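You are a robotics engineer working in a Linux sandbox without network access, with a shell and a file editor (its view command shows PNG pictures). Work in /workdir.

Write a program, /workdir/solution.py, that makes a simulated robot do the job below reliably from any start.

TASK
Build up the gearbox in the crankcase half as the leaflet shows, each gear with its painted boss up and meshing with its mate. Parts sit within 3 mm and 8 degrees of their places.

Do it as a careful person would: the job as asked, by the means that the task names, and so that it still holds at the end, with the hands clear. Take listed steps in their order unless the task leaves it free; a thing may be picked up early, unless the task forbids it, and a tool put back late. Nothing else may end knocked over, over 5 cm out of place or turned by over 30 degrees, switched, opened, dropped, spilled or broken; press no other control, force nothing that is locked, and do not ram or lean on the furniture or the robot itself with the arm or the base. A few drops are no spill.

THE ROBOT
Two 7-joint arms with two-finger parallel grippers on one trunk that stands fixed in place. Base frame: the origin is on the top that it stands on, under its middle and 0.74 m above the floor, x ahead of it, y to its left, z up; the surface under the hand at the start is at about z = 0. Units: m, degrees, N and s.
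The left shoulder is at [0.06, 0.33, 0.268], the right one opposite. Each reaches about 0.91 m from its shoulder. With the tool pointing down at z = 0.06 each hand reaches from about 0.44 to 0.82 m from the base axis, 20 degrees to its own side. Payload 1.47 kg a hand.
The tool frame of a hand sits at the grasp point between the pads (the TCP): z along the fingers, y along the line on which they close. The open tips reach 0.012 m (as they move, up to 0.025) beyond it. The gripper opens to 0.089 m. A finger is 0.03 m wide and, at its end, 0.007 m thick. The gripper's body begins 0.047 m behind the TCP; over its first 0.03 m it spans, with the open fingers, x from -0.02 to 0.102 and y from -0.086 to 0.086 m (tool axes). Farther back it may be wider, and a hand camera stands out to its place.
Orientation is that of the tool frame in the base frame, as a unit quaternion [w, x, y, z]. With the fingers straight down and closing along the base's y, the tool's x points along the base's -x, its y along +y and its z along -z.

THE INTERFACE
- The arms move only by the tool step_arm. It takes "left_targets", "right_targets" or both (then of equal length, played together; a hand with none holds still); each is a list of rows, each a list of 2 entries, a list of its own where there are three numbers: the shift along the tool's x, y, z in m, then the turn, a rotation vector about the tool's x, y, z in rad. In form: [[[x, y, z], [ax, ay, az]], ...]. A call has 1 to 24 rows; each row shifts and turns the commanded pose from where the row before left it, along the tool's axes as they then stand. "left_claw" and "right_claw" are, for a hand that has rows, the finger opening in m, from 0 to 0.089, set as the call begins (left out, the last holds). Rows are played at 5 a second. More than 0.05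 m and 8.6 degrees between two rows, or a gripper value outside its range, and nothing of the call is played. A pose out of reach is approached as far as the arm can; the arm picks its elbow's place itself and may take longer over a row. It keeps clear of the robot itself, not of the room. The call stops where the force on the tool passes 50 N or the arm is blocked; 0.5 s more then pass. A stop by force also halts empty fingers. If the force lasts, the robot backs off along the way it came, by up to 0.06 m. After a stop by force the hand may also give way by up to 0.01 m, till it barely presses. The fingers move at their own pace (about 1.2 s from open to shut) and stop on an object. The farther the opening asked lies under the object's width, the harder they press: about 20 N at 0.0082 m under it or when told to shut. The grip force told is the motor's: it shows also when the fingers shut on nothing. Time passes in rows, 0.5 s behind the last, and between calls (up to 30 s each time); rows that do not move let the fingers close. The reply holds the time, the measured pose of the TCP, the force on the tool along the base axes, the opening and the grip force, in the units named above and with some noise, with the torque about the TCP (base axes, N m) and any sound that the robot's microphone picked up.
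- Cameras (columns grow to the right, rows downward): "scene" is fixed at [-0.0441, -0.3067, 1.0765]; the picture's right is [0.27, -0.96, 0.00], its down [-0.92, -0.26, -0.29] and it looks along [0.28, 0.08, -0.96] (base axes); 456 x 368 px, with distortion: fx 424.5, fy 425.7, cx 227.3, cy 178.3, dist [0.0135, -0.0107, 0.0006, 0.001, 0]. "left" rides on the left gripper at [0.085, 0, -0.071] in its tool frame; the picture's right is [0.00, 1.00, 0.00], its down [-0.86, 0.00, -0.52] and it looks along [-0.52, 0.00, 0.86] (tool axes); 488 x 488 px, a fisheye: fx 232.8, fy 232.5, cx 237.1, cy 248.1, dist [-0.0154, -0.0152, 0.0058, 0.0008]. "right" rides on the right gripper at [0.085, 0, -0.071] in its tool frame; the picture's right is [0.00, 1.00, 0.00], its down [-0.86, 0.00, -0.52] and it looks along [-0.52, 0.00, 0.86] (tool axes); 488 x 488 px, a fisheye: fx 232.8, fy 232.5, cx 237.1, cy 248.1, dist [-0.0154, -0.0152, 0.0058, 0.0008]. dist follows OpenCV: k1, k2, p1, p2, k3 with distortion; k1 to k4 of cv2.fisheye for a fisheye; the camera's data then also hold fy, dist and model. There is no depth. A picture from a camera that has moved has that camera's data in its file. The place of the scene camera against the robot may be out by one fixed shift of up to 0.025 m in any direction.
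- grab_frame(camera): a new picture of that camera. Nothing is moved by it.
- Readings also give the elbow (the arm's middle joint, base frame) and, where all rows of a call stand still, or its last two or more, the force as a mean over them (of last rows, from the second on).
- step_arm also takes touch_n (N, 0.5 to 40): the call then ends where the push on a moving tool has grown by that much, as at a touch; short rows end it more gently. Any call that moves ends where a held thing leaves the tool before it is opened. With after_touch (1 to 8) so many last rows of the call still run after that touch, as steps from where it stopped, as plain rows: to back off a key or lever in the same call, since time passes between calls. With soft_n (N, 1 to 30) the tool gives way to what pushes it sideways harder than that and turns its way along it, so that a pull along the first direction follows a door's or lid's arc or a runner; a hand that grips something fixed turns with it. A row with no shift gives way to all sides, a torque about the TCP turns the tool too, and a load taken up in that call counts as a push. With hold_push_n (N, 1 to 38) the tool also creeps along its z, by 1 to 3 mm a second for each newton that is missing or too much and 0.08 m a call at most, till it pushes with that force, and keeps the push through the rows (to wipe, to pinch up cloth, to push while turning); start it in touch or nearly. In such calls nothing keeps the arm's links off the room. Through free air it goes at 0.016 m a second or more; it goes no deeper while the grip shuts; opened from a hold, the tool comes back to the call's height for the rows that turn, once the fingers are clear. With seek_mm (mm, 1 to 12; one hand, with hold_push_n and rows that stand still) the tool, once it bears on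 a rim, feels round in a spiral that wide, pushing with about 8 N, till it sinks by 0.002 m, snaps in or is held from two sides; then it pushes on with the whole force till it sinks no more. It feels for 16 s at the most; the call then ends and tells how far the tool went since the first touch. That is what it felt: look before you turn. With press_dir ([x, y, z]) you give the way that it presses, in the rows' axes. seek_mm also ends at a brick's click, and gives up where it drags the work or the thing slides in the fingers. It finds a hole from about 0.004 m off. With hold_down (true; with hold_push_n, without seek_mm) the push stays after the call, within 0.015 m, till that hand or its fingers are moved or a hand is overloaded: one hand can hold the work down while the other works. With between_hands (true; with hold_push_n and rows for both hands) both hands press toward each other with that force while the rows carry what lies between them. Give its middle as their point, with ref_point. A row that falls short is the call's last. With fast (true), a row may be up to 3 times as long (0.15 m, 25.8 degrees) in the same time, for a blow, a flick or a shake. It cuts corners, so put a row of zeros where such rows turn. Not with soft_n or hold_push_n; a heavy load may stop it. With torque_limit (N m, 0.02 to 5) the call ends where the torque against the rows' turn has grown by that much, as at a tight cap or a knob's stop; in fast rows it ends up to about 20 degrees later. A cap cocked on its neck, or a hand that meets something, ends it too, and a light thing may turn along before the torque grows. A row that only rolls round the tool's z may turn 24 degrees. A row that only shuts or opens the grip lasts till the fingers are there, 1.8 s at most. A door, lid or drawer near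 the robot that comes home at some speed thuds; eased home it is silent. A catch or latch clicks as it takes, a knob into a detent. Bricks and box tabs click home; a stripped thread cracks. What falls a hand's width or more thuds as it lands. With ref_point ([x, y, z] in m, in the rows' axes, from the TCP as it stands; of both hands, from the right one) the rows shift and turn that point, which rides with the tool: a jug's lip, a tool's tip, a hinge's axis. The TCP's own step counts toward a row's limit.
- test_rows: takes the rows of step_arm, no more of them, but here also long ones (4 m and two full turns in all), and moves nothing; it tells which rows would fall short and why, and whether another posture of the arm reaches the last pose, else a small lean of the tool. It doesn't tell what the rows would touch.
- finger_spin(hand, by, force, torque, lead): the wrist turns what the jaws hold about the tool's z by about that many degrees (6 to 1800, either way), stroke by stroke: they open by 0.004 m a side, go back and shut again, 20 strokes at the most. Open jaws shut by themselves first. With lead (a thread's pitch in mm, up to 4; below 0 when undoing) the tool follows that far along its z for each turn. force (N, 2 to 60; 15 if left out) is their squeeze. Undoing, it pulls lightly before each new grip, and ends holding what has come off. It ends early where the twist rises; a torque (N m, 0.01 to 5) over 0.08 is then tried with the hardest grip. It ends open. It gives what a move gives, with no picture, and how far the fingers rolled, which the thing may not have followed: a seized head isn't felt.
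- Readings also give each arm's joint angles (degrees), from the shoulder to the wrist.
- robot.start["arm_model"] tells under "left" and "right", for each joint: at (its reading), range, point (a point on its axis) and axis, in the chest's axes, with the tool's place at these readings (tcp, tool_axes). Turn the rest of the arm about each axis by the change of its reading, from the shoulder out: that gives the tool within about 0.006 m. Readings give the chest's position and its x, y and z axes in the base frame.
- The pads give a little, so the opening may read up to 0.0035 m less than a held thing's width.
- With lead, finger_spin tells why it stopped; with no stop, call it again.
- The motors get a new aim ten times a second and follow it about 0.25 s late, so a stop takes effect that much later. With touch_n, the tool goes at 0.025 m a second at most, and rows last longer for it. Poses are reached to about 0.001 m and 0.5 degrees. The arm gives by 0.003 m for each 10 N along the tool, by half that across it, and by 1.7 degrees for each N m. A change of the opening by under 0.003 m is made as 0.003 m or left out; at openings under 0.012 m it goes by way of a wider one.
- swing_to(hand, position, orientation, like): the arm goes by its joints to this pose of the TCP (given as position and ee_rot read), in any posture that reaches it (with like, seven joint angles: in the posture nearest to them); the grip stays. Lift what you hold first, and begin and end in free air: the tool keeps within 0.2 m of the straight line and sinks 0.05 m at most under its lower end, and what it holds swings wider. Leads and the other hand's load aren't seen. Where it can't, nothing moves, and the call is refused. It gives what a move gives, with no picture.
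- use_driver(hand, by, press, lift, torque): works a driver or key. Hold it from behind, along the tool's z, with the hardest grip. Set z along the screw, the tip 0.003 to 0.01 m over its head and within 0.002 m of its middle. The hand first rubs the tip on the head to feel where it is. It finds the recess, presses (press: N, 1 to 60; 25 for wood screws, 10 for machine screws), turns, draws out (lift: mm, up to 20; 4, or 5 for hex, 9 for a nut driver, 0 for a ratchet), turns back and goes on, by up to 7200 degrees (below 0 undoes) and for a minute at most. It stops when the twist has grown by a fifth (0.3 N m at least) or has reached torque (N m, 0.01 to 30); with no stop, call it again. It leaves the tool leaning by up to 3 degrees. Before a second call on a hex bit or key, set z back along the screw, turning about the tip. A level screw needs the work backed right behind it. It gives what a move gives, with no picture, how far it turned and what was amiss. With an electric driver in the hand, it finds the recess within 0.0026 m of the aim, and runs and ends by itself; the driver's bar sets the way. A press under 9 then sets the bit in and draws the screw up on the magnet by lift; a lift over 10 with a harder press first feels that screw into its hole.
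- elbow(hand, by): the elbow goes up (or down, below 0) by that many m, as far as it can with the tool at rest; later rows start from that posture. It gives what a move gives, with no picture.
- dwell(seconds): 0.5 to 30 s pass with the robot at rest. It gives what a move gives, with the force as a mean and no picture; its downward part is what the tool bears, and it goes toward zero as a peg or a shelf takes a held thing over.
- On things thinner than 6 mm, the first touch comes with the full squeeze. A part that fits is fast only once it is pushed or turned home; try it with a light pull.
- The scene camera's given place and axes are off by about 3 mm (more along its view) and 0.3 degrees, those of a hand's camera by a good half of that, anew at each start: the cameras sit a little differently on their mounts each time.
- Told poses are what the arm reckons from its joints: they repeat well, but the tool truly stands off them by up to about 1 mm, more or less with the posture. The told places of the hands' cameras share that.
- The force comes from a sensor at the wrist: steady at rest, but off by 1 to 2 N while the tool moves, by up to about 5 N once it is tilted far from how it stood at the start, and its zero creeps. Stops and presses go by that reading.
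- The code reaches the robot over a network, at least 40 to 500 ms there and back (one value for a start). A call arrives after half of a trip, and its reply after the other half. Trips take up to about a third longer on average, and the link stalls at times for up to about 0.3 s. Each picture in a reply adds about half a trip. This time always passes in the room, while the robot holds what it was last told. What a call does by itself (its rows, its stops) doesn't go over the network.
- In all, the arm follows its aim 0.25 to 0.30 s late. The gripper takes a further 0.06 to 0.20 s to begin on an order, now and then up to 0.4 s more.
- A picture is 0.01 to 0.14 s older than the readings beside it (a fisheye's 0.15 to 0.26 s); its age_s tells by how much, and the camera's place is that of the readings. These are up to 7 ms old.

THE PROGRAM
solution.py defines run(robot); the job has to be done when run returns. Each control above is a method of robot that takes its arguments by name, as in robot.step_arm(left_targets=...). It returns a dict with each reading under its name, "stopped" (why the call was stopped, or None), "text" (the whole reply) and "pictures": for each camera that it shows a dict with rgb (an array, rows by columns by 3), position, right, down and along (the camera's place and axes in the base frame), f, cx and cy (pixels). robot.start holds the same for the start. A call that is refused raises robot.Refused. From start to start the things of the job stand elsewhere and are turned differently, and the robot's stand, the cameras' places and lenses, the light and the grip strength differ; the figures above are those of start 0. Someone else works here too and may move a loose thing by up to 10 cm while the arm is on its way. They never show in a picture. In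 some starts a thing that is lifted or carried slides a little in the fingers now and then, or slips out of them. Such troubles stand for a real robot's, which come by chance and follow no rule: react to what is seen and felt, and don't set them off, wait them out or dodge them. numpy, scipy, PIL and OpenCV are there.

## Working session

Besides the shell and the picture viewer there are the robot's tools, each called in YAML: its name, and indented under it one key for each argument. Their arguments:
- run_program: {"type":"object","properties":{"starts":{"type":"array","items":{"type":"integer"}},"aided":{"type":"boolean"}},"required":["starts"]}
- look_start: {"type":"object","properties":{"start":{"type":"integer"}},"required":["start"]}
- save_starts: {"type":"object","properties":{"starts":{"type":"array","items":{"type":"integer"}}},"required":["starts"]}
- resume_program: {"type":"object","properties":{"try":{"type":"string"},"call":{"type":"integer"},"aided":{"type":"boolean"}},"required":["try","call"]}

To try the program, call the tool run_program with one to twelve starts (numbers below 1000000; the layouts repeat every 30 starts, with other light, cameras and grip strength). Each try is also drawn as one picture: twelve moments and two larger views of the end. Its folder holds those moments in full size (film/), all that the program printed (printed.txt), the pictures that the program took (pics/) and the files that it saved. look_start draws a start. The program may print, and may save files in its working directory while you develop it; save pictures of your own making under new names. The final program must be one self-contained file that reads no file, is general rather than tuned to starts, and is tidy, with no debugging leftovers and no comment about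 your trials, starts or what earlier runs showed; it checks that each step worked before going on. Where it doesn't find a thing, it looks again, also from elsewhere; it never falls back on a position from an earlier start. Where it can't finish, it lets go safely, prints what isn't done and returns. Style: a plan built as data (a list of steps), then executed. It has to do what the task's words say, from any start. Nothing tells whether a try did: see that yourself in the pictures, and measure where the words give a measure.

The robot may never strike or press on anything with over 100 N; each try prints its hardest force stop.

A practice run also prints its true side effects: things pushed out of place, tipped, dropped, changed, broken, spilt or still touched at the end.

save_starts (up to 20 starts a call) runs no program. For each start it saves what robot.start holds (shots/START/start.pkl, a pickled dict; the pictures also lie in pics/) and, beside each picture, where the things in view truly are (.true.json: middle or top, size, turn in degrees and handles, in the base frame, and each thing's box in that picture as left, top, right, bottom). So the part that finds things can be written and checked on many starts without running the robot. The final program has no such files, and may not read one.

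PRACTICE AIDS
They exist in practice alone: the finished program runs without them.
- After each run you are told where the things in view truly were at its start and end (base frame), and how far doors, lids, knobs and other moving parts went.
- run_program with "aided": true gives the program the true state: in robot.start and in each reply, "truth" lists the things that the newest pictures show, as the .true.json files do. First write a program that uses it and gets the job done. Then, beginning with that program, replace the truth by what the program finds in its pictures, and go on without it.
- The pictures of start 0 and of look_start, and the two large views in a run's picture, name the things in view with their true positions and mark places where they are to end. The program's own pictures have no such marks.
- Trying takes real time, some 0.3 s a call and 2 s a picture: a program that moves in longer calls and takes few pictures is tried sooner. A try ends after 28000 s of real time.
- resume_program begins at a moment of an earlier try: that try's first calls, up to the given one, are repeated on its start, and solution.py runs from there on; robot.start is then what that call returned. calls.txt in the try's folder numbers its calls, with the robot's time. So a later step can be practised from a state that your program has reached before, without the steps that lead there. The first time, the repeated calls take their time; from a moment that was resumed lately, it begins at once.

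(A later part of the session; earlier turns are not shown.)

```bash
cd /workdir; cat src/20_fit.py src/25_case.py src/30_shapes.py
```

```text
# ---------------------------------------------------------------- fitting edges

@dataclass(eq=False)
class Edges:
    """Points on edges, with the edges' directions. Polarity is 1 where the left side is the brighter, 0 if unknown."""
    points: np.ndarray
    tangents: np.ndarray
    polarity: np.ndarray

    def placed(self, pose):
        return Edges(pose(self.points), self.tangents @ pose.axes.T, self.polarity)

    def only(self, kept):
        return Edges(self.points[kept], self.tangents[kept], self.polarity[kept])


def joined(pieces):
    return Edges(*(np.concatenate([getattr(piece, name) for piece in pieces])
                   for name in ("points", "tangents", "polarity")))


def arc(centre, radius, polarity=0, first=0, last=360, pitch=2.0):
    count = max(6, int(np.radians(last - first) * radius / pitch))
    angles = np.radians(first + (last - first) * (np.arange(count) + 0.5) / count)
    outward = np.stack([np.cos(angles), np.sin(angles), 0 * angles], 1)
    return Edges(centre + radius * outward, np.cross(UP, outward), np.full(count, polarity))


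def line(a, b, polarity=0, pitch=2.0):
    count = max(1, int(norm(b - a) / pitch))
    share = (np.arange(count)[:, None] + 0.5) / count
    return Edges(a + share * (b - a), np.tile(unit(b - a), (count, 1)), np.full(count, polarity))


def polygon(corners, polarity=0, pitch=2.0):
    return joined([line(a, b, polarity, pitch) for a, b in zip(corners, np.roll(corners, -1, 0))])


def sample(image, pixels):
    """An image's values at an array of pixel places of any shape."""
    flat = pixels.reshape(-1, 2).astype(np.float32)
    padded = np.zeros((len(flat) // 512 + 1, 512, 2), np.float32)
    padded.reshape(-1, 2)[:len(flat)] = flat
    values = cv2.remap(image, padded, None, cv2.INTER_LINEAR)
    return values.reshape(-1, *image.shape[2:])[:len(flat)].reshape(pixels.shape[:-1] + image.shape[2:])


def seek_edges(view, edges, reach):
    """Seeks each edge in the picture, within a reach in pixels.

    Gives how far off it is found, how fast a shift of its point would make up for that, and how clear it is.
    """
    pixels = view.project(edges.points)
    along = unit(view.project(edges.points + 0.1 * edges.tangents) - pixels)
    across = np.stack([along[:, 1], -along[:, 0]], 1)
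    steps = np.arange(-reach - 0.75, reach + 0.76, 0.25)
    track = pixels[:, None] + steps[:, None] * across[:, None]
    profile = sum(sample(view.smooth, track + side * along[:, None]) for side in (-1, 0, 1)) / 3
    rise, steps = profile[:, 4:] - profile[:, :-4], steps[2:-2]
    polarity = edges.polarity[:, None]
    strength = np.where(polarity == 0, norm(rise) / np.sqrt(3), np.maximum(rise.mean(2) * polarity, 0))
    before, here, after = strength[:, :-2], strength[:, 1:-1], strength[:, 2:]
    merit = np.sqrt(here) * ((here >= before) & (here > after)) * np.exp(-0.5 * (steps[1:-1] / reach) ** 2)
    best = np.arange(len(pixels)), merit.argmax(1)
    before, here, after = before[best], here[best], after[best]
    offset = steps[1:-1][best[1]] + 0.25 * np.clip(0.5 * (before - after) / (before - 2 * here + after - 1e-9), -1, 1)
    clearness = np.clip((here - 2) / 8, 0, 1) * (merit[best] > 0) * view.shows(pixels)
    slope = np.stack([((view.project(edges.points + 0.1 * axis) - pixels) * across).sum(1) for axis in np.eye(3)], 1)
    return offset, 10 * slope, clearness


def robust_step(slopes, offsets, weights, reach, stiffness, strain):
    """The change of the unknowns that best makes up the offsets, against springs that are strained already."""
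    step = np.zeros(slopes.shape[1])
    for softness in (2, 1, 1, 1):
        weighted = slopes.T * (weights / (1 + (4 * (offsets - slopes @ step) / (reach * softness)) ** 2))
        step = np.linalg.solve(weighted @ slopes + stiffness, weighted @ offsets - stiffness @ strain)
    return step


def rigid_slopes(slope, points, about):
    """Slopes by a body's shift and by its turn about a point."""
    return np.hstack([slope, np.radians(np.cross(points - about, slope))])


# ---------------------------------------------------------------- the crankcase half
# Its frame stands on the bench's surface under the main shaft's seat; the lay shaft's seat lies toward -y.

MAIN_SEAT, LAY_SEAT = vec(0, 0, 56), vec(0, -42, 56)
DRUM_BOSS, KICK_BOSS = vec(60, -18.2, 56), vec(-12, -100.2, 56)
NEAR_LUG, FAR_LUG = vec(-74.4, -108.5, 58), vec(74.2, 87.6, 58)
SLOT = vec(-56, -7, 50)
CRANK_BOSS = vec(-4, 76, 48)
BOLT_LUGS = [vec(x, y, 58) for x, y in ((91.5, 27.35), (93.5, -66.6), (36.5, -129.1), (-58.1, -121.7),
                                        (-85.5, -3.5), (-64.5, 109.4), (11.6, 132.3))]
RIM = np.array([(100, -22), (98, -50), (91, -72), (62, -106), (30, -131), (0, -136), (-30, -133), (-58, -120),
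                (-73, -90), (-80, -50), (-83, 0), (-81, 60), (-75, 90), (-62, 110), (-30, 124), (10, 130), (38, 126),
                (56, 113), (66, 88), (68, 62), (75, 42), (89, 26), (97, 5)], float)
RIM_TOP, WALL, CASE_FLOOR = 58, 6, 30
CASE_POSTS = ([(MAIN_SEAT, 25), (LAY_SEAT, 25), (DRUM_BOSS, 14), (KICK_BOSS, 14), (CRANK_BOSS, 34),
               (NEAR_LUG, 10.6), (FAR_LUG, 10.6)] + [(lug, 7) for lug in BOLT_LUGS])

# As (x, x, y, y, top): the board that the case is fixed on, with the shafts' rack, the washers' rail and the holders
# of the strainer and of the dowels; then the case's stand, the web between its seats and the strainer's pocket.
WOODEN_BLOCKS = [(-180.5, 129, -412, 387, 12), (74, 110.5, 162.5, 363, 35), (-75, -67, 165, 280, 20),
                 (-136, -114, -256, -198, 22), (-138, -114, -367, -287, 20)]
CASE_BLOCKS = [(-75, 75, -134, 111, 20), (-25, 25, -42, 0, 56), (-63, -49, -34, 20, 50)]


def tub_distance(points):
    flat = np.stack([outline_distance(points, RIM), points[..., 2]], -1)
    return np.minimum(box_distance(flat, vec(-WALL, 0), vec(0, RIM_TOP)),
                      box_distance(flat, vec(-999, 0), vec(0, CASE_FLOOR)))


def rectangle(centre, half_x, half_y):
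    return centre + np.array([(1, 1, 0), (-1, 1, 0), (-1, -1, 0), (1, -1, 0)]) * (half_x, half_y, 0)


def case_edges():
    """The edges of the machined faces, which are brighter than what lies round them."""
    pieces = [arc(MAIN_SEAT, 25, 1, 0, 180), arc(LAY_SEAT, 25, 1, 180, 360),
              line(LAY_SEAT + 25 * EAST, MAIN_SEAT + 25 * EAST, 1),
              line(MAIN_SEAT - 25 * EAST, LAY_SEAT - 25 * EAST, 1),
              polygon(rectangle(SLOT, 7.1, 27.1), 1), polygon(rectangle(SLOT, 2.7, 22.3), -1),
              arc(CRANK_BOSS, 34, 1)]
    for seat in MAIN_SEAT, LAY_SEAT:
        pieces += [arc(seat, 17.7, -1), arc(seat - 6 * UP, 7.5, -1)]
    for boss, bore in (DRUM_BOSS, 6.4), (KICK_BOSS, 7.4):
        pieces += [arc(boss, 14, 1), arc(boss, bore, -1)]
    for lug, radius, bore in [(NEAR_LUG, 10.6, 5.3), (FAR_LUG, 10.6, 5.3)] + [(lug, 7, 2.4) for lug in BOLT_LUGS]:
        outward = azimuth(lug * (2, 1, 0))
        pieces += [arc(lug, radius, 1, outward - 80, outward + 80), arc(lug, bore, -1)]
    return joined(pieces)


CASE_EDGES = case_edges()


def spot_case(views):
    """Tries the case's edges at every place and turn in front of the robot, on level copies of the pictures."""
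    pitch, half = 2.0, 75
    grid = np.stack(np.meshgrid(np.arange(0, 700, pitch), np.arange(-650, 650, pitch), [57.0], indexing="ij"), -1)[:, :, 0]
    slope = 0
    for view in views:
        pixels = view.project(grid)
        level = cv2.GaussianBlur(sample(view.smooth.mean(2), pixels), (0, 0), 1)
        rise = np.stack(np.gradient(level), -1)
        slope = slope + rise / (norm(rise)[..., None] + 3) * view.shows(pixels)[..., None]
    slope = cv2.GaussianBlur(slope.astype(np.float32), (0, 0), 0.7)
    found = []
    for angle in range(0, 360, 2):
        edges = CASE_EDGES.placed(Pose(np.zeros(3), turn(UP, angle)))
        pattern = np.zeros((2 * half + 1, 2 * half + 1, 2), np.float32)
        cells = tuple(np.round(edges.points[:, :2] / pitch + half).astype(int).T)
        pattern[cells] = np.cross(UP, edges.tangents)[:, :2] * edges.polarity[:, None]
        match = cv2.matchTemplate(slope, pattern, cv2.TM_CCORR)
        row, column = np.unravel_index(match.argmax(), match.shape)
        found.append((match.max() / len(edges.points), angle, row + half, column + half))
    score, angle, row, column = max(found)
    return Pose(grid[row, column] * (1, 1, 0), turn(UP, angle)), score


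def fit_case(case, views, mount, mount_spread, reaches=(5, 3, 2, 1.5, 1.5)):
    """Fits the case's pose and a camera's mount to pictures. Also gives the share of the edges that agree."""
    stiffness = np.diag(np.concatenate([vec(20, 20, 0.01, 0.001, 0.001, 20), np.repeat(mount_spread, 3)]) ** -2)
    given, mount = mount, mount.copy()
    for reach in reaches:
        edges, rows = CASE_EDGES.placed(case), []
        for view in views:
            view = view.mounted(mount)
            offset, slope, clearness = seek_edges(view, edges, reach)
            by_camera = -rigid_slopes(slope, edges.points, view.pose.at).reshape(-1, 3) @ view.pose.axes
            rows.append((np.hstack([rigid_slopes(slope, edges.points, case.at), by_camera.reshape(-1, 6)]),
                         offset, clearness))
        slopes, offsets, weights = map(np.concatenate, zip(*rows))
        step = robust_step(slopes, offsets, weights, reach, stiffness, np.concatenate([np.zeros(6), (mount - given)[:6]]))
        case = Pose(case.at + step[:3] * (1, 1, 0), turn(UP, step[5]) @ case.axes)
        mount[:6] += step[6:]
    return case, mount, np.mean(weights * (abs(offsets) < 0.6))


def white_of(case, views):
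    """A camera's colour cast, from the case's bare faces."""
    faces = case(joined([arc(MAIN_SEAT, 21.5, 0, 0, 180), arc(LAY_SEAT, 21.5, 0, 180, 360),
                         arc(DRUM_BOSS, 10), arc(KICK_BOSS, 10.5)]).points)
    colour = np.median(np.concatenate([sample(view.smooth, view.project(faces)) for view in views]), 0)
    return colour / colour.mean()


# ---------------------------------------------------------------- the parts' shapes
# A part's frame has its origin in the middle of its foot, and z along its axis.

MODULE = 1.75


class Shape:
    """What a part looks like: its edges, points in layers from its core to its surround, and whence each is seen."""
    teeth = 0

    def prepare(self, edges, directions):
        self.edges, self.directions = edges, directions
        cloud = np.random.default_rng(0).uniform(self.low - 8, self.high + 8, (50000, 3))
        depth = self.distance(cloud)
        skin = cloud[(depth > -1.5) & (depth < -0.5)]
        self.skin = skin[self.tint(skin) >= 0][:300]
        self.skin_tint = self.tint(self.skin)
        self.halo = cloud[(depth > 2) & (depth < 4)][:300]
        self.core = cloud[depth < max(-4.5, 0.6 * depth.min())][:60]
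        self.bulk = cloud[depth < 0, 2].mean()
        self.reversible = self.distance(self.skin * (1, 1, -1) + self.height * UP).max() < 0
        self.surround = cloud[(depth > 5) & (depth < 8)][:200]
        march = np.concatenate([np.arange(0, 10, 0.75), np.arange(10, 100, 2)])[:, None, None]

        def nearest(points, steps):
            return np.array([self.distance(points + steps * way).min(0) for way in directions])

        self.edge_seen = (nearest(edges.points, march[1:]) > -0.25) & (abs(directions @ edges.tangents.T) < 0.97)
        self.skin_seen = nearest(self.skin, march[4:]) > 0.3
        self.halo_seen = np.minimum(nearest(self.halo, march), nearest(self.halo, -march)) > 1.5


class Turned(Shape):
    """A part made on a lathe: sections (low, high, radius, tint) and painted rings (height, inner, outer, tint).

    One section may be rough, with teeth or a spring in place of clean edges.
    """
    round = True

    def __init__(self, sections, bore=0.0, rings=(), rough=None, teeth=0):
        self.sections, self.bore, self.rings, self.teeth = sections, bore, rings, teeth
        self.height = sections[-1][1]
        self.radius = max(section[2] for section in sections)
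        self.low, self.high = vec(-self.radius, -self.radius, 0), vec(self.radius, self.radius, self.height)
        self.rough = None if rough is None else sections[rough]
        pitch = 1.0 if self.radius < 6 else 2.0
        plain = [section for section in sections if section is not self.rough]
        circles = {(z, round(radius)): radius for low, high, radius, _ in plain for z in (low, high)}
        circles |= {(z, round(radius)): radius for z, inner, outer, _ in rings for radius in (inner, outer)}
        circles |= {(z, 0): bore for z in (0, self.height) if bore}
        pieces = [arc(z * UP, radius, pitch=pitch) for (z, _), radius in circles.items()]
        pieces += [line(vec(0, side * radius, low), vec(0, side * radius, high), pitch=pitch)
                   for low, high, radius, _ in plain for side in (-1, 1) if high - low > 3]
        slants = np.radians(np.arange(3, 180, 6))
        self.prepare(joined(pieces), np.stack([np.sin(slants), 0 * slants, np.cos(slants)], 1))

    def distance(self, points):
        flat = np.stack([np.hypot(points[..., 0], points[..., 1]), points[..., 2]], -1)
        return np.min([box_distance(flat, vec(self.bore or -radius, low), vec(radius, high))
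                       for low, high, radius, _ in self.sections], 0)

    def lowest(self, axes):
        """How far above the foot the lowest point lies, in an attitude."""
        level = np.hypot(*axes[2, :2])
        return min(z * axes[2, 2] - radius * level for low, high, radius, _ in self.sections for z in (low, high))

    def tint(self, points):
        """The tint at points of the skin; none (-1) in the bore, among the teeth and where paint ends."""
        radial, height = norm(points[:, :2]), points[:, 2]
        tints = np.full(len(points), GREY)
        for low, high, _, tint in self.sections:
            tints[(height > low) & (height < high)] = tint
        for z, inner, outer, tint in self.rings:
            tints[(abs(height - z) < 3.5) & (radial > inner - 1) & (radial < outer + 2)] = -1
            tints[(abs(height - z) < 1.6) & (radial > inner + 0.5) & (radial < outer - 0.5)] = tint
        in_bore = (radial < self.bore + 1.5) & (abs(height - self.height / 2) < self.height / 2 - 1.5) & (self.bore > 0)
        return np.where(in_bore | (radial > self.radius - 3) & (self.teeth > 0), -1, tints)

    @staticmethod
    def facing(axes, toward):
        """The same axis, with x turned toward a direction."""
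        side = unit(np.cross(axes[..., 2], toward + 1e-6))
        return np.stack([np.cross(side, axes[..., 2]), side, axes[..., 2]], -1)


class Plate(Shape):
    """A flat frame, long along x and thin along y, round a window of brass gauze."""
    round = False

    def __init__(self, length, thickness, height, border):
        self.height, self.radius, self.border = height, length / 2, border
        self.low, self.high = vec(-length / 2, -thickness / 2, 0), vec(length / 2, thickness / 2, height)
        corners = corners_of(self.low, self.high)
        pieces = [line(a, b) for a, b in itertools.combinations(corners, 2) if np.sum(a != b) == 1]
        ways = np.array([way for way in itertools.product((-1, -0.3, 0.3, 1), repeat=3) if 1 in np.abs(way)])
        self.prepare(joined(pieces), unit(ways))

    def distance(self, points):
        return box_distance(points, self.low, self.high)

    def lowest(self, axes):
        return (corners_of(self.low, self.high) @ axes[2]).min()

    def tint(self, points):
        return np.where(box_distance(points[:, ::2], self.low[::2], self.high[::2]) < -self.border, YELLOW, GREY)

    @staticmethod
    def facing(axes, toward):
        return axes


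def gear(teeth, paint):
    tip = MODULE * (teeth / 2 + 1)
    ring = [(8.5, 12, min(16.6, tip - 4.5), paint)] if teeth > 17 else []
    return Turned([(0, 8.5, tip, GREY), (8.5, 12, 12, GREY), (12, 16.2, 12.2, paint)], 7.7, ring, 0, teeth)


BEARING = Turned([(0, 11, 17.2, GREY)], 7.6, [(z, 10.5, 14.5, ORANGE) for z in (0, 11)])
MAIN_SHAFT = Turned([(0, 22, 7.3, GREY), (22, 32.5, 14, GREY), (32.5, 39, 10, GREY), (39, 102.5, 7.3, GREY)],
                    rough=1, teeth=14)
LAY_SHAFT = Turned([(0, 22, 7.2, GREY), (22, 24, 9.7, GREY), (24, 102.5, 7.2, GREY)])
WASHER = Turned([(0, 2, 13.4, GREY)], 7.9)
DRUM = Turned([(0, 18, 6, GREY), (18, 80, 17.1, GREY), (80, 92, 5.6, GREY)])
SPINDLE = Turned([(0, 17.5, 6.8, GREY), (17.5, 22.5, 13.5, YELLOW), (22.5, 46, 12.4, GREY), (46, 50.3, 14, YELLOW),
                  (50.3, 88, 6.8, GREY)], rough=2)
DOWEL = Turned([(0, 20, 5, GREY)], rings=[(z, 3, 5, GREY) for z in (0, 20)])
STRAINER = Plate(44, 5, 34, 4)
```

```bash
cd /workdir; cat src/32_room.py src/34_sight.py src/35_find.py
```

```text
# ---------------------------------------------------------------- what stands in the way

MARGIN = 10.0
LEAFLET_SLANT, LEAFLET_TOP, CLUTTER_TOP = 61.5, 275, 90


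class Solid:
    """A thing in the room: its frame, the box round it in that frame, and a finer distance if it has one.

    The plain ones are those of the background's tint.
    """

    def __init__(self, pose, low, high, distance=None, plain=False):
        self.pose, self.plain = pose, plain
        self.distance = distance or (lambda points: box_distance(points, low, high))
        corners = pose(corners_of(low, high))
        self.low, self.high = corners.min(0), corners.max(0)

    def gaps(self, points, margin=MARGIN):
        """How far each set of points stays from it, up to a margin. The points are sets by points by 3."""
        near = np.ones(points.shape[:2], bool)
        for k in range(3):
            near &= (points[..., k] > self.low[k] - margin) & (points[..., k] < self.high[k] + margin)
        gaps = np.full(len(points), margin, float)
        np.minimum.at(gaps, np.nonzero(near)[0], self.distance(self.pose.local(points[near])))
        return gaps


def prism(flat_distance, top):
    """The distance from an upright body, given the one from its ground plan."""
    return lambda points: box_distance(np.stack([flat_distance(points), points[:, 2]], 1), vec(-999, 0), vec(0, top))


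def post(at, radius, top):
    return Solid(Pose(at * (1, 1, 0)), vec(-radius, -radius, 0), vec(radius, radius, top),
                 prism(lambda points: norm(points[:, :2]) - radius, top))


def fixed_solids(case):
    """The bench, the board with its racks, and the case's floor, wall and bosses."""
    solids = [Solid(Pose(np.zeros(3)), vec(-2000, -2000, -500), vec(2000, 2000, 0), plain=True)]
    solids += [Solid(case, vec(x0, y0, 0), vec(x1, y1, top), plain=True) for x0, x1, y0, y1, top in WOODEN_BLOCKS]
    solids += [Solid(case, vec(x0, y0, 0), vec(x1, y1, top)) for x0, x1, y0, y1, top in CASE_BLOCKS]
    solids += [post(case(at), radius, at[2]) for at, radius in CASE_POSTS]
    return solids + [Solid(case, vec(-90, -140, 0), vec(105, 135, RIM_TOP), tub_distance)]


def robot_solids(shoulders):
    """The robot's trunk, and each arm's column with its flange."""
    return [post(np.zeros(3), 56, 1100)] + [post(at, *size) for at in shoulders for size in ((68, 15), (56, 330))]


def large_thing(case, footprint):
    """What stands on a footprint: behind the case the leaflet, which leans back; elsewhere a bin or the like."""
    points = case.local(footprint)[:, :2]
    rows = np.round(points[:, 1] / 10)
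    if points[:, 0].min() > 100 and np.ptp(points[:, 1]) > 300:
        front = np.array([min(points[rows == row], key=lambda point: point[0]) for row in np.unique(rows)[3:-3]])
        skew, foot = np.polyfit(front[:, 1], front[:, 0], 1)
        frame = case * Pose(vec(foot - 2, 0, 0), turn(UP, -np.degrees(np.arctan(skew))))
        across = frame.local(footprint)
        across = across[across[:, 0] < 40, 1]
        low, high = vec(0, across.min() - 3, 0), vec(300, across.max() + 3, LEAFLET_TOP)
        face = turn(NORTH, -LEAFLET_SLANT) @ UP
        return Solid(frame, low, high, lambda local: np.maximum(box_distance(local, low, high), local @ face))
    outline = cv2.boxPoints(cv2.minAreaRect(points.astype(np.float32))).astype(float)[::-1]
    return Solid(case, np.append(outline.min(0) - 12, 0), np.append(outline.max(0) + 12, CLUTTER_TOP),
                 prism(lambda local: outline_distance(local, outline) - np.minimum(local[:, 2] / 5, 12), CLUTTER_TOP))


def gaps_to(solids, points, margin=MARGIN):
    """How far each set of points stays from each of the solids that are near: sets by solids."""
    flat = points.reshape(-1, 3)
    low, high = flat.min(0, initial=np.inf) - margin, flat.max(0, initial=-np.inf) + margin
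    near = [solid for solid in solids if (solid.low < high).all() and (solid.high > low).all()]
    return np.stack([np.full(len(points), margin)] + [solid.gaps(points, margin) for solid in near], 1)


def meets(solids, points, directions, length=150):
    """Which rays run into a solid."""
    rays = points[:, None] + np.arange(2, length, 3.5)[:, None] * unit(directions)[:, None]
    return gaps_to(solids, rays, 0).min(1) < -0.5


def crowding(gaps):
    """A cost that grows as the gaps close, and rules a pose out where one of them is all but shut."""
    return np.where(gaps.min(-1) < 0.7, np.inf, (3 * (1 - gaps / MARGIN) ** 3).sum(-1))


# ---------------------------------------------------------------- matching a part with pictures

CHANCE = np.random.default_rng(1)
UNTOLD = 0.6


def spaced(chosen, count):
    """At most so many of the chosen, evenly spread, as indices."""
    indices = np.flatnonzero(chosen)
    return indices[np.linspace(0, len(indices) - 1, min(count, len(indices))).astype(int)]


class Sight:
    """What a view would show of a part that stands about at a pose, among the solids in the room."""

    def __init__(self, shape, pose, view, solids):
        self.shape, self.view = shape, view
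        self.toward = view.pose.at - pose.along(shape.height / 2)
        frame = self.facing(pose)
        row = (shape.directions @ (self.toward @ frame.axes)).argmax()

        def shown(points):
            return view.shows(view.project(frame(points))) & ~meets(solids, frame(points), view.pose.at - frame(points))

        def on_background(points):
            return ~meets([solid for solid in solids if not solid.plain], frame(points), frame(points) - view.pose.at)

        edges = shape.edges.only(shape.edge_seen[row])
        self.edges = edges.only(shown(edges.points))
        self.share = len(self.edges.points) / len(edges.points)
        skin, halo = spaced(shape.skin_seen[row], 60), spaced(shape.halo_seen[row], 40)
        skin, halo = skin[shown(shape.skin[skin])], halo[shown(shape.halo[halo])]
        self.spots = np.concatenate([shape.skin[skin], shape.halo[halo]])
        self.tints = np.concatenate([shape.skin_tint[skin], np.full(len(halo), BACKGROUND)])
        self.shares = np.repeat([0.35 / max(len(skin), 10), 0.2 / max(len(halo), 10)], [len(skin), len(halo)])
        self.shares *= on_background(self.spots) | ~np.isin(self.tints, (GREY, BACKGROUND))
        if shape.teeth:
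            face = shape.rough[int(self.toward @ pose.axis > 0)]
            angles = np.arange(4 * shape.teeth) * 90 / shape.teeth
            self.pitch_circle = (shape.radius - MODULE) * heading(angles) + face * UP
            self.teeth_shown = shown(self.pitch_circle)

    def facing(self, pose):
        return Pose(pose.at, self.shape.facing(pose.axes, self.toward))

    def rate(self, at, axes, broad=False):
        """How well each of some poses explains the picture, up to 1: by its edges, its tints and its teeth."""
        view, turned = self.view, self.shape.facing(axes, self.toward).transpose(0, 2, 1)

        def pixels(points):
            return view.project(at[:, None] + points @ turned)

        edges = self.edges.only(spaced(np.ones(len(self.edges.points)), 80))
        on_edge = pixels(edges.points)
        run = pixels(edges.points + edges.tangents) - on_edge
        (x, y), lengths = np.moveaxis(unit(run), -1, 0), norm(run[0])
        grain = sample(view.broad_grain if broad else view.grain, on_edge)
        mark = (grain[..., 0] * (y * y - x * x) - grain[..., 1] * 2 * x * y) @ lengths / max(lengths.sum(), 12)
        mark = 0.6 * np.minimum(mark, 0.3 + 0.5 * mark)
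        support = (view.tints[view.cells(pixels(self.spots))] * TINT_SUPPORT[self.tints]).sum(-1)
        mark += 0.5 * UNTOLD + (support - UNTOLD) @ self.shares
        if self.shape.teeth:
            shades = sample(view.smooth, pixels(self.pitch_circle))
            ripple = (shades - np.roll(shades, 2, 1)) * self.teeth_shown[:, None]
            ripple /= norm(ripple)[..., None] + 3
            beat = np.einsum("pkc,k->pc", ripple, 1j ** np.arange(len(self.pitch_circle)))
            mark += 0.5 * (norm(abs(beat)) - 0.25 * self.teeth_shown.sum()) / max(self.teeth_shown.sum(), 60)
        return mark


def sights_of(shape, pose, views, solids, count=5):
    """The part as the nearest views would show it."""
    middle = pose.along(shape.height / 2)
    showing = [view for view in views if view.shows(view.project(middle)) and norm(view.pose.at - middle) < 480]
    showing.sort(key=lambda view: norm(view.pose.at - middle))
    return [Sight(shape, pose, view, solids) for view in showing[:count]]


def rate(sights, poses, broad=False):
    at, axes = np.array([pose.at for pose in poses]), np.array([pose.axes for pose in poses])
    mark = np.average([sight.rate(at, axes, broad) for sight in sights], 0,
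                      [(sight.share + 0.01) / norm(sight.toward) for sight in sights])
    return 0.3 + (mark - 0.3) * min(1, max(sight.share for sight in sights) / 0.6)


def jostle(sights, pose, spread, rounds, crowd=60):
    """Improves a pose by trying many near it, round after round. Also gives its rating."""
    spread = np.array(spread, float)
    for _ in range(rounds):
        middle = pose.along(sights[0].shape.height / 2)
        steps = CHANCE.normal(size=(crowd, 6)) * spread
        steps[0] = 0
        poses = [pose.turned(rotation, middle).shifted(step[:3]) for rotation, step in zip(turn(steps[:, 3:]), steps)]
        best = steps[np.argsort(-rate(sights, poses, spread[0] > 1.8))[:crowd // 10]]
        pose = pose.turned(turn(best[:, 3:].mean(0)), middle).shifted(best[:, :3].mean(0))
        spread = 0.5 * spread + 0.4 * best.std(0)
    return pose, rate(sights, [pose])[0]


def fit_pose(sights, pose, spread, reaches=(3, 2, 1.5, 1.5), axes=np.eye(3)):
    """Fits a part's edges to the pictures, within a spread of shifts and turns. Also gives the share that agree."""
    springs = np.kron(np.eye(2), axes) / spread
    stiffness, strain = springs @ springs.T, np.zeros(6)
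    for reach in reaches:
        middle, rows = pose.along(sights[0].shape.height / 2), []
        for sight in sights:
            edges = sight.edges.placed(sight.facing(pose))
            offset, slope, clearness = seek_edges(sight.view, edges, reach)
            rows.append((rigid_slopes(slope, edges.points, middle), offset, clearness))
        slopes, offsets, weights = map(np.concatenate, zip(*rows))
        step = robust_step(slopes, offsets, weights, reach, stiffness, strain)
        strain += step
        pose = pose.turned(turn(step[3:]), middle).shifted(step[:3])
    return pose, np.sum(weights * (abs(offsets) < 0.6)) / max(len(weights), 20)


# ---------------------------------------------------------------- finding parts

VOXEL = 4.0
LEVELS = (0, 12, 19)
FOUND = 0.46
DEBUG = None


class Hull:
    """A box of the room in voxels: how surely each one is filled, with which paint, and how surely it is empty."""

    def __init__(self, views, low, high):
        self.low = low
        self.grid = np.stack(np.meshgrid(*(np.arange(a, b, VOXEL) for a, b in zip(low, high)), indexing="ij"), -1)
        counts = np.zeros(self.grid.shape[:3], np.float32)
        sums = np.zeros(counts.shape + (BACKGROUND + 1,), np.float32)
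        for view in views:
            near = np.nonzero(norm(self.grid[:, :, 0] - view.pose.at) < 470)
            cells = view.cells(view.project(self.grid[near]))
            sums[near] += view.tints[cells] * view.free[cells][..., None]
            counts[near] += view.free[cells]
        shares = np.moveaxis(sums / np.maximum(counts, 2)[..., None], -1, 0)
        filled = shares[:BACKGROUND].sum(0) ** 2
        self.evidence = np.array([filled, *(filled ** 0.3 * shares[1:BACKGROUND] ** 0.7), 1 - filled])

    def footprints(self):
        """Where large things stand."""
        filled = (self.evidence[GREY, :, :, 0] > 0.6).astype(np.uint8)
        labels, count = ndimage.label(cv2.morphologyEx(filled, cv2.MORPH_OPEN, np.ones((9, 9), np.uint8)))
        return [self.grid[labels == label, 0] for label in range(1, count + 1) if np.sum(labels == label) > 400]

    def leave_out(self, solids, margin):
        cells = np.argwhere(self.evidence[GREY] > 0.03)
        inside = gaps_to(solids, self.grid[tuple(cells.T)][:, None], margin).min(1) < margin
        self.evidence[(slice(BACKGROUND), *cells[inside].T)] = 0

    def match(self, shape, axes, level):
        """For a part that rests on a level in one attitude: how well it matches at each place, and its foot's height.

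        The upper side counts for more, since low down bare steel mirrors the board.
        """
        foot = level - shape.lowest(axes)
        core = shape.core @ axes.T
        weights = 0.3 + (core[:, 2] - core[:, 2].min()) / np.ptp(core[:, 2])
        surround = shape.surround @ axes.T
        surround = surround[surround[:, 2] > core[:, 2].mean() - 3][:40]
        painted = spaced(shape.skin_tint != GREY, 30)
        groups = [(core, GREY, weights / weights.sum()), (surround, BACKGROUND, 0.7 / len(surround)),
                  (shape.skin[painted] @ axes.T, shape.skin_tint[painted], 0.5 / max(len(painted), 1))]
        _, rows, columns, layers = self.evidence.shape
        total = np.zeros((rows, columns), np.float32)
        for points, channels, weights in groups:
            cells = np.round((points + (foot - self.low[2]) * UP) / VOXEL).astype(int)
            for i, j, k, channel, weight in np.broadcast(*cells.T, channels, weights):
                layer = self.evidence[channel, max(i, 0):rows + min(i, 0), max(j, 0):columns + min(j, 0),
                                      min(max(k, 0), layers - 1)]
                total[max(-i, 0):rows - max(i, 0), max(-j, 0):columns - max(j, 0)] += np.float32(weight) * layer
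        return total, foot

    def guesses(self, shape, attitudes, count):
        """The distinct poses in which a part matches best."""
        found, distinct = [], []
        for axes, level in itertools.product(attitudes, LEVELS):
            total, foot = self.match(shape, axes, level)
            peaks = np.argwhere((total >= cv2.dilate(total, np.ones((5, 5), np.uint8))) & (total > 0.65))
            for i, j in peaks[np.argsort(-total[tuple(peaks.T)])[:count]]:
                found.append((total[i, j], Pose(vec(*self.grid[i, j, 0, :2], foot), axes)))
        for _, pose in sorted(found, key=lambda guess: -guess[0]):
            if len(distinct) < count and not any(
                    norm(pose.along(shape.height / 2) - other.along(shape.height / 2)) < 10
                    and between(pose.axis, other.axis) < 35 for other in distinct):
                distinct.append(pose)
        return distinct


def tipped(slant, count):
    return [turn(heading(side), slant) for side in np.arange(count) * 360 / count]


def attitudes(shape):
    """The ways in which a part may rest: upright, lying, leaning."""
    if not shape.round:
        return [[turn(UP, side) @ turn(EAST, slant) for side in range(0, end, 15)]
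                for slant, end in ((0, 180), (90, 360), (60, 360))]
    if shape.height > 2 * shape.radius + 5:
        return [[np.eye(3)], tipped(90, 36) + tipped(180, 1),
                [axes for slant in (20, 35, 48, 60, 72, 82, 105, 130) for axes in tipped(slant, 24)]]
    return [[np.eye(3)], tipped(28, 8) + tipped(180, 1), tipped(55, 8) + tipped(90, 12) + tipped(150, 8)]


def overlap(shape, pose, other):
    """Whether a part at a pose would fill some of the same room as another."""
    return max(np.mean(other.shape.distance(other.pose.local(pose(shape.skin))) < 0.5),
               np.mean(shape.distance(pose.local(other.pose(other.shape.skin))) < 0.5)) > 0.08


def play_of(shape):
    """The shifts and turns by which a rough pose may be out."""
    tilt = min(12, 250 / max(shape.height, 2 * shape.radius))
    return vec(2, 2, 2, tilt, tilt, tilt)


def rested(shape, pose, solids, level=None):
    """The nearest pose in which a part stands or lies flat on the bench, the board or the rail."""
    standing = abs(pose.axis[2]) > 0.7
    axis = unit(pose.axis * ((0, 0, 1) if standing else (1, 1, 0)))
    pose = pose.turned(swing(pose.axis, axis), pose.along(shape.height / 2))
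    if not shape.round:
        pose = pose.turned(swing(pose.axes[:, 0], unit(pose.axes[:, 0] * (1, 1, 0))), pose.along(shape.height / 2))
    low = pose.at[2] + shape.lowest(pose.axes)
    probes = np.array([[vec(*pose.along(shape.height / 2)[:2], level - 2)] for level in LEVELS])
    borne = gaps_to([solid for solid in solids if solid.plain], probes).min(1) < 0
    levels = [level for level, held in zip(LEVELS, borne) if held][int(borne[1]):]
    return pose.shifted(((level or min(levels, key=lambda level: abs(level - low))) - low) * UP)


def polished(shape, pose, views, solids, spread):
    sights = sights_of(shape, pose, views, solids)
    if not sights:
        return pose, 0.0
    pose, _ = jostle(sights, pose, spread, 4)
    fitted, _ = fit_pose(sights, pose, 2 * spread + 0.01)
    scores = rate(sights, [pose, fitted])
    return (fitted if scores[1] > scores[0] - 0.03 else pose), scores.max()


def refined(shape, pose, views, solids):
    """The pose near a rough one that the pictures bear out best, resting flat if they allow it, and its score."""
    flat, flat_score = polished(shape, rested(shape, pose, solids), views, solids, play_of(shape) * (1, 1, 0, 0, 0, 1))
    free, free_score = polished(shape, pose if between(flat.axis, pose.axis) > 10 else flat, views, solids, play_of(shape))
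    return (flat, flat_score) if flat_score > free_score - 0.04 else (free, free_score - 0.04)


def end_for_end(shape, pose):
    """The pose turned over, with the part's bulk kept where it is."""
    return pose.turned(turn(pose.axes[:, 1], 180), pose.along(shape.bulk))


def either_way(shape, pose, views, solids):
    """A rough pose refined, or else the same end for end; in doubt a part stands the right way up."""
    ways = [pose] if shape.reversible else [pose, end_for_end(shape, pose)]
    return max((refined(shape, way, views, solids) for way in ways), key=lambda found: found[1] + 0.03 * found[0].axis[2])


def candidates(shape, guesses, views, solids, known, count):
    """The few of some rough poses that the pictures bear out best, refined and scored."""
    tried = []
    for pose in guesses:
        sights = sights_of(shape, pose, views, solids)
        if len(sights) > 1:
            tried.append(jostle(sights, pose, play_of(shape) * (1 if pose.axis[2] == 1 else 2), 4, 50))
    tried = [trial for trial in tried if not any(overlap(shape, trial[0], other) for other in known)]
    tried.sort(key=lambda trial: -trial[1])
    return [refined(shape, pose, views, solids) for pose, _ in tried[:count]]


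@dataclass(eq=False)
class Part:
    """One of the gearbox' parts; it has no pose while it is not known where it is."""
    shape: Shape
    pose: Pose = None
    score: float = 0.0
    last: np.ndarray = None
    seated: bool = False
    mishaps: Counter = field(default_factory=Counter)

    def lose(self, near):
        self.pose, self.last = None, near
        self.mishaps.clear()

    @property
    def middle(self):
        return self.pose.along(self.shape.height / 2)

    @property
    def solid(self):
        return Solid(self.pose, self.shape.low, self.shape.high, self.shape.distance)


def locate(parts, hull, views, room):
    """Finds the parts that have no pose. The striking ones come first, as a piece of one can pass for a plain part."""
    stages = [[part for part in parts if part.shape not in (MAIN_SHAFT, LAY_SHAFT, WASHER, DOWEL)],
              [part for part in parts if part.shape in (MAIN_SHAFT, LAY_SHAFT)],
              [part for part in parts if part.shape in (WASHER, DOWEL)]]
    passes = [(0, 5, 0.62), (1, 12, 0.6), (2, 16, 0.56), (0, 16, 0.54), (2, 80, FOUND), (0, 16, FOUND)]
    offers = []
    for stage, (way, tries, bar) in itertools.product(stages, passes):
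        known = [part for part in parts if part.pose]
        missing = [part for part in stage if not part.pose]
        if not missing:
            continue
        hull.leave_out([part.solid for part in known], 4)
        solids = room + [part.solid for part in known]
        for shape, count in Counter(part.shape for part in missing).items():
            guesses = hull.guesses(shape, attitudes(shape)[way], tries * count + 2)
            found = candidates(shape, guesses, views, solids, known, count + way + 1)
            offers += [(score, shape, pose) for pose, score in found]
        for score, shape, pose in sorted(offers, key=lambda offer: -offer[0]):
            takers = [part for part in missing if part.shape is shape and not part.pose]
            if takers and score > bar and not any(overlap(shape, pose, other) for other in parts if other.pose):
                takers[0].pose = pose
                takers[0].score = score
    if DEBUG is not None: DEBUG.extend((0, *o) for o in offers)
```

```bash
cd /workdir; cat src/40_arm.py src/50_grips.py src/60_plan.py
```

```text
# ---------------------------------------------------------------- arms

STILL = [[0, 0, 0], [0, 0, 0]]
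WRIST = 247.0


class Arm:
    """One arm with its gripper and its camera."""

    def __init__(self, robot, side):
        self.robot, self.side = robot, side
        self.sign = 1 if side == "left" else -1
        self.reading = robot.start
        self.shoulder = 1000 * (np.array(robot.start["chest position"]) + robot.start["arm_model"][side]["point"][0])
        self.rest = upright_tool(self.shoulder + (230, self.sign * 200, 62), self.sign * 40)
        self.mount, self.white = np.zeros(9), np.ones(3)

    def read(self, name):
        return np.array(self.reading[f"{self.side}_{name}"], float)

    @property
    def tool(self):
        w, x, y, z = self.read("ee_rot")
        return Pose(1000 * self.read("position"), Rotation.from_quat([x, y, z, w]).as_matrix())

    @property
    def gap(self):
        return 1000 * float(self.read("finger_gap"))

    def bearing(self, tool):
        return azimuth(tool.along(-WRIST) - self.shoulder)

    def twist(self, tool):
        """How far the camera stands from the side that faces away from the shoulder: about the last joint's angle."""
        return wrap(lean_and_side(tool.axes)[1] - self.bearing(tool))

    def strain(self, tool):
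        """A cost for a pose that grows toward the ends of the arm's reach."""
        reach, lean = norm((tool.along(-WRIST) - self.shoulder)[:2]), between(tool.axis, -UP)
        if not 172 < reach < 705 or lean > 93:
            return np.inf
        return (self.twist(tool) / 130) ** 4 + (lean / 60) ** 2 + ((reach - 420) / 240) ** 6

    def sweep(self, start, goal, twist=None):
        """Poses along an arc round the shoulder, turning the way that keeps the last joint in its range."""
        (lean, side), (goal_lean, _) = lean_and_side(start.axes), lean_and_side(goal.axes)
        roll = (self.twist(goal) - (self.twist(start) if twist is None else twist)
                + wrap(self.bearing(goal) - self.bearing(start)))
        near, far = start.at - self.shoulder, goal.at - self.shoulder
        pan = wrap(azimuth(far) - azimuth(near))
        far = turn(UP, -pan) @ far
        length = norm(far - near) + abs(np.radians(pan)) * max(norm(near[:2]), norm(far[:2]))
        count = int(np.ceil(max(length / 40, (abs(roll) + norm(goal_lean - lean)) / 8, 1)))
        return [Pose(self.shoulder + turn(UP, t * pan) @ (near + t * (far - near)),
                     turn(lean + t * (goal_lean - lean)) @ upright_tool(near, side + t * roll).axes)
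                for t in np.arange(1, count + 1) / count]

    def sweep_on(self, start, goal):
        """A sweep that begins with the last joint as it now stands."""
        twist, joint = self.twist(start), self.sign * self.read("joint angles")[6]
        return self.sweep(start, goal, twist + 360 * round((joint - twist) / 360))

    def rows(self, poses):
        steps = [a.inverse() * b for a, b in zip([self.tool] + poses, poses)]
        return [[(step.at / 1000).tolist(), np.radians(turn_of(step.axes)).tolist()] for step in steps]

    def reaches(self, poses):
        reply = self.robot.test_rows(**{f"{self.side}_targets": self.rows(poses)})
        return f"{self.side} hand would fall short" not in reply

    def play(self, rows, opening=None, **options):
        """Plays rows, and tells why they were stopped, if they were."""
        if opening is not None:
            options[f"{self.side}_claw"] = float(np.clip(opening, 0, WIDE_OPEN)) / 1000
        for first in range(0, len(rows), 24):
            self.reading = self.robot.step_arm(**{f"{self.side}_targets": rows[first:first + 24]}, **options)
            if self.reading["stopped"]:
                return self.reading["stopped"]
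        return None

    def move(self, goal, stride=40.0, **options):
        return self.play(self.rows(straight(self.tool, goal, stride)), **options)

    def settle(self, goal, **options):
        """Moves to a pose, and makes up what is left."""
        for _ in range(3):
            stopped = self.move(goal, 10, **options)
            if stopped or norm(self.tool.at - goal.at) < 0.4:
                return stopped
        return None

    def press(self, force, rows=(STILL,) * 6, **options):
        """Pushes straight down while it plays rows."""
        return self.play(list(rows), hold_push_n=force, press_dir=(-UP @ self.tool.axes).tolist(), **options)

    def look(self):
        self.play([STILL])
        picture = self.robot.grab_frame(camera=self.side)["pictures"][self.side]
        return View(picture, self.tool, self.gap).mounted(self.mount, self.white)


def straight(start, goal, stride=40.0):
    """Poses along a straight line."""
    rotation = turn_of(goal.axes @ start.axes.T)
    count = int(np.ceil(max(norm(goal.at - start.at) / stride, norm(rotation) / 8, 1)))
    return [Pose(start.at + t * (goal.at - start.at), turn(rotation, t) @ start.axes)
            for t in np.arange(1, count + 1) / count]


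def at_height(pose, height):
    return pose.shifted((height - pose.at[2]) * UP)


# ---------------------------------------------------------------- choosing how to carry a part

PLAY = 9.0


@dataclass(frozen=True)
class Grip:
    """A way to pinch a part across its width.

    The tool is tilted from the part's axis, about the line on which the fingers close. Their leading corner lies at a
    height over the part's foot, and so far past its axis.
    """
    width: float
    height: float
    tilt: float = 0
    past: float = 15
    cost: float = 0
    camera_up: bool = False

    def hold(self, spin):
        """The tool's pose in the part's frame."""
        axes = turn(NORTH, self.tilt) @ np.diag([1.0, -1.0, -1.0])
        at = vec(-self.past, 0, self.height) - axes @ vec(-15, 0, tip_reach(self.width))
        return Pose(np.zeros(3), turn(UP, spin)) * Pose(at, axes @ turn(UP, 180 * self.camera_up))


def grips_of(shape):
    if shape is BEARING:
        grips = [Grip(34.4, 7), Grip(34.4, 8.5, 15, 22, 1), Grip(34.4, 12, 28, 20, 1)]
    elif shape in (MAIN_SHAFT, LAY_SHAFT):
        grips = [Grip(14.5, 72), Grip(14.5, 84, cost=0.5), Grip(14.5, 82, 22, 15, 1), Grip(14.5, 86, 45, 11, 1),
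                 Grip(14.5, 66, 45, 11, 0.7), Grip(14.5, 64, 45, 6, 1.5)]
    elif shape is SPINDLE:
        grips = [Grip(13.6, 62), Grip(13.6, 72, cost=0.5), Grip(13.6, 72, 22, 15, 1), Grip(13.6, 76, 45, 11, 1),
                 Grip(13.6, 80, 60, 11, 1.5)]
    elif shape is DRUM:
        grips = [Grip(34, 58), Grip(34, 68, cost=0.5), Grip(34, 64, 22, 15, 1), Grip(34, 64, 45, 14, 1),
                 Grip(34, 68, 60, 14, 1.5)]
    elif shape is DOWEL:
        grips = [Grip(10, 12), Grip(10, 41, 90, 4, 1), Grip(10, 17.5, 30, 4, 3)]
    elif shape is WASHER:
        grips = [Grip(26.8, -2.5), Grip(26.8, 0.8, cost=1)]
    elif shape is STRAINER:
        grips = [Grip(44, 25)]
    else:
        grips = [Grip(24.4, 11)]
    return grips + [replace(grip, camera_up=True) for grip in grips if grip.tilt]


@cache
def hand_points(opening):
    """Points all over the gripper and the wrist, closer together on the fingers."""
    points = []
    for low, high in [*hand_boxes(opening), np.array([(-45, -45, -WRIST - 50), (45, 45, -230)])]:
        pitch = 5 if high[2] > -30 else 10 if high[2] > -200 else 30
        lines = [np.linspace(a, b, int(np.ceil((b - a) / pitch)) + 1) for a, b in zip(low, high)]
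        grid = np.stack(np.meshgrid(*lines), -1).reshape(-1, 3)
        points.append(grid[box_distance(grid, low, high) > -0.1])
    return np.concatenate(points)


def gaps_along(solids, points, poses, margin=MARGIN):
    return gaps_to(solids, np.array([pose(points) for pose in poses], np.float32), margin)


def best_tool(arm, shape, grip, pose, solids, bound):
    """The least awkward of the tool's poses that have a part in a grip, and its cost, if that is under a bound."""
    tools = [pose * grip.hold(spin) for spin in (range(0, 360, 10) if shape.round else (90, 270))]
    costs = np.array([arm.strain(tool) for tool in tools])
    tools, costs = [tool for tool, cost in zip(tools, costs) if cost < bound], costs[costs < bound]
    if not tools:
        return None, np.inf
    passed = [tool.shifted(shift) for tool in tools for shift in (0, 25 * UP, -45 * tool.axis)]
    gaps = gaps_along(solids, hand_points(grip.width + PLAY), passed)
    costs += crowding(gaps.reshape(len(tools), 3, -1).min(1))
    return tools[costs.argmin()], costs.min()


@dataclass(eq=False)
class Carry:
    """How a part gets from where it rests to a target: by which arm, in which grip, and the tool's two poses."""
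    cost: float
    part: Part
    arm: Arm
    grip: Grip
    source: Pose
    pick: Pose
    target: Pose
    place: Pose

    def in_reach(self):
        tool = self.arm.tool
        ends = [tool, self.pick.shifted(-40 * self.pick.axis), self.place]
        tops = [at_height(end, max(end.at[2], 240)) for end in ends]
        out, back = self.arm.sweep_on(*tops[:2]), self.arm.sweep(*tops[1:])
        return self.arm.reaches([tops[0], *out[::-len(out) // 8][::-1], self.pick, tops[1],
                                 *back[::-len(back) // 8][::-1], self.place])


def carries(part, targets, arms, solids, bound):
    """The ways to carry a part to one of some targets that cost less than a bound, the cheapest first."""
    shape, found = part.shape, []
    sources = [part.pose] + [part.pose * Pose(shape.height * UP, turn(EAST, 180))] * bool(shape.reversible)
    for grip, arm, source in itertools.product(grips_of(shape), arms, sources):
        bound = min([bound] + [carry.cost + 4 for carry in found])
        pick, cost = best_tool(arm, shape, grip, source, solids, bound - grip.cost)
        cost += grip.cost + 2 * part.mishaps[arm, grip]
        for target in targets:
            if cost < bound:
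                place, more = best_tool(arm, shape, grip, target, solids, bound - cost)
                if cost + more < bound:
                    found.append(Carry(cost + more, part, arm, grip, source, pick, target, place))
    return sorted(found, key=lambda carry: carry.cost)


def pinned(part, solids):
    """Whether something lies over a part, so that it would be lifted along."""
    lifted = [part.pose.shifted(rise * UP) for rise in range(4, 100, 6)]
    return gaps_along(solids, part.shape.skin, lifted).min() < 0


# ---------------------------------------------------------------- the plan

@dataclass(frozen=True, eq=False)
class Step:
    """One part to fit: where its foot ends in the case's frame, and the height at which it enters its seat.

    Some parts go over a shaft. Each is pushed home with a force, in N.
    """
    page: int
    name: str
    shape: Shape
    seat: np.ndarray
    foot: float
    mouth: float
    push: float
    shaft: Shape = None

    def home(self, case):
        return case * Pose(vec(*self.seat[:2], self.foot), turn(UP, 90))


SHAFT_TOP = 141
PLAN = [
    Step(2, "main shaft's bearing", BEARING, MAIN_SEAT, 50, 56, 15),
    Step(2, "lay shaft's bearing", BEARING, LAY_SEAT, 50, 56, 15),
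    Step(3, "main shaft", MAIN_SHAFT, MAIN_SEAT, 38.7, 61, 8),
    Step(3, "lay shaft", LAY_SHAFT, LAY_SEAT, 38.7, 61, 8),
    Step(4, "white lay gear", gear(34, GREY), LAY_SEAT, 63, SHAFT_TOP, 4, LAY_SHAFT),
    Step(5, "red main gear", gear(17, RED), MAIN_SEAT, 79, SHAFT_TOP, 4, MAIN_SHAFT),
    Step(5, "red lay gear", gear(31, RED), LAY_SEAT, 79, SHAFT_TOP, 4, LAY_SHAFT),
    Step(6, "yellow main gear", gear(20, YELLOW), MAIN_SEAT, 95, SHAFT_TOP, 4, MAIN_SHAFT),
    Step(6, "yellow lay gear", gear(28, YELLOW), LAY_SEAT, 95, SHAFT_TOP, 4, LAY_SHAFT),
    Step(7, "blue main gear", gear(26, BLUE), MAIN_SEAT, 111, SHAFT_TOP, 4, MAIN_SHAFT),
    Step(7, "blue lay gear", gear(22, BLUE), LAY_SEAT, 111, SHAFT_TOP, 4, LAY_SHAFT),
    Step(8, "main shaft's thrust washer", WASHER, MAIN_SEAT, 127, SHAFT_TOP, 2, MAIN_SHAFT),
    Step(8, "lay shaft's thrust washer", WASHER, LAY_SEAT, 127, SHAFT_TOP, 2, LAY_SHAFT),
    Step(9, "shift drum", DRUM, DRUM_BOSS, 38, 56, 8),
    Step(9, "kick start spindle", SPINDLE, KICK_BOSS, 38, 56, 8),
    Step(10, "far dowel", DOWEL, FAR_LUG, 50, 58, 7),
    Step(10, "near dowel", DOWEL, NEAR_LUG, 50, 58, 7),
    Step(10, "oil strainer", STRAINER, SLOT, 30, 50, 7),
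]

# Where each hand looks from, in the case's frame: the TCP and its camera's side. The first three show the case.
SURVEY = {"left": [(-20, -10, 190, -100), (-20, -10, 150, -10), (-20, -10, 190, 70), (-140, 130, 220, 20),
                   (-60, 300, 220, -100), (60, 200, 220, -90), (75, 300, 220, 0), (20, 320, 220, 90)],
          "right": [(-20, -30, 190, 100), (-20, -30, 150, 10), (-20, -30, 190, -70), (-140, -150, 220, 0),
                    (-50, -280, 220, 100), (60, -290, 220, 0), (0, -310, 220, -90)]}
WORK_AREA = vec(-330, -480, 0), vec(290, 480, 124)
```

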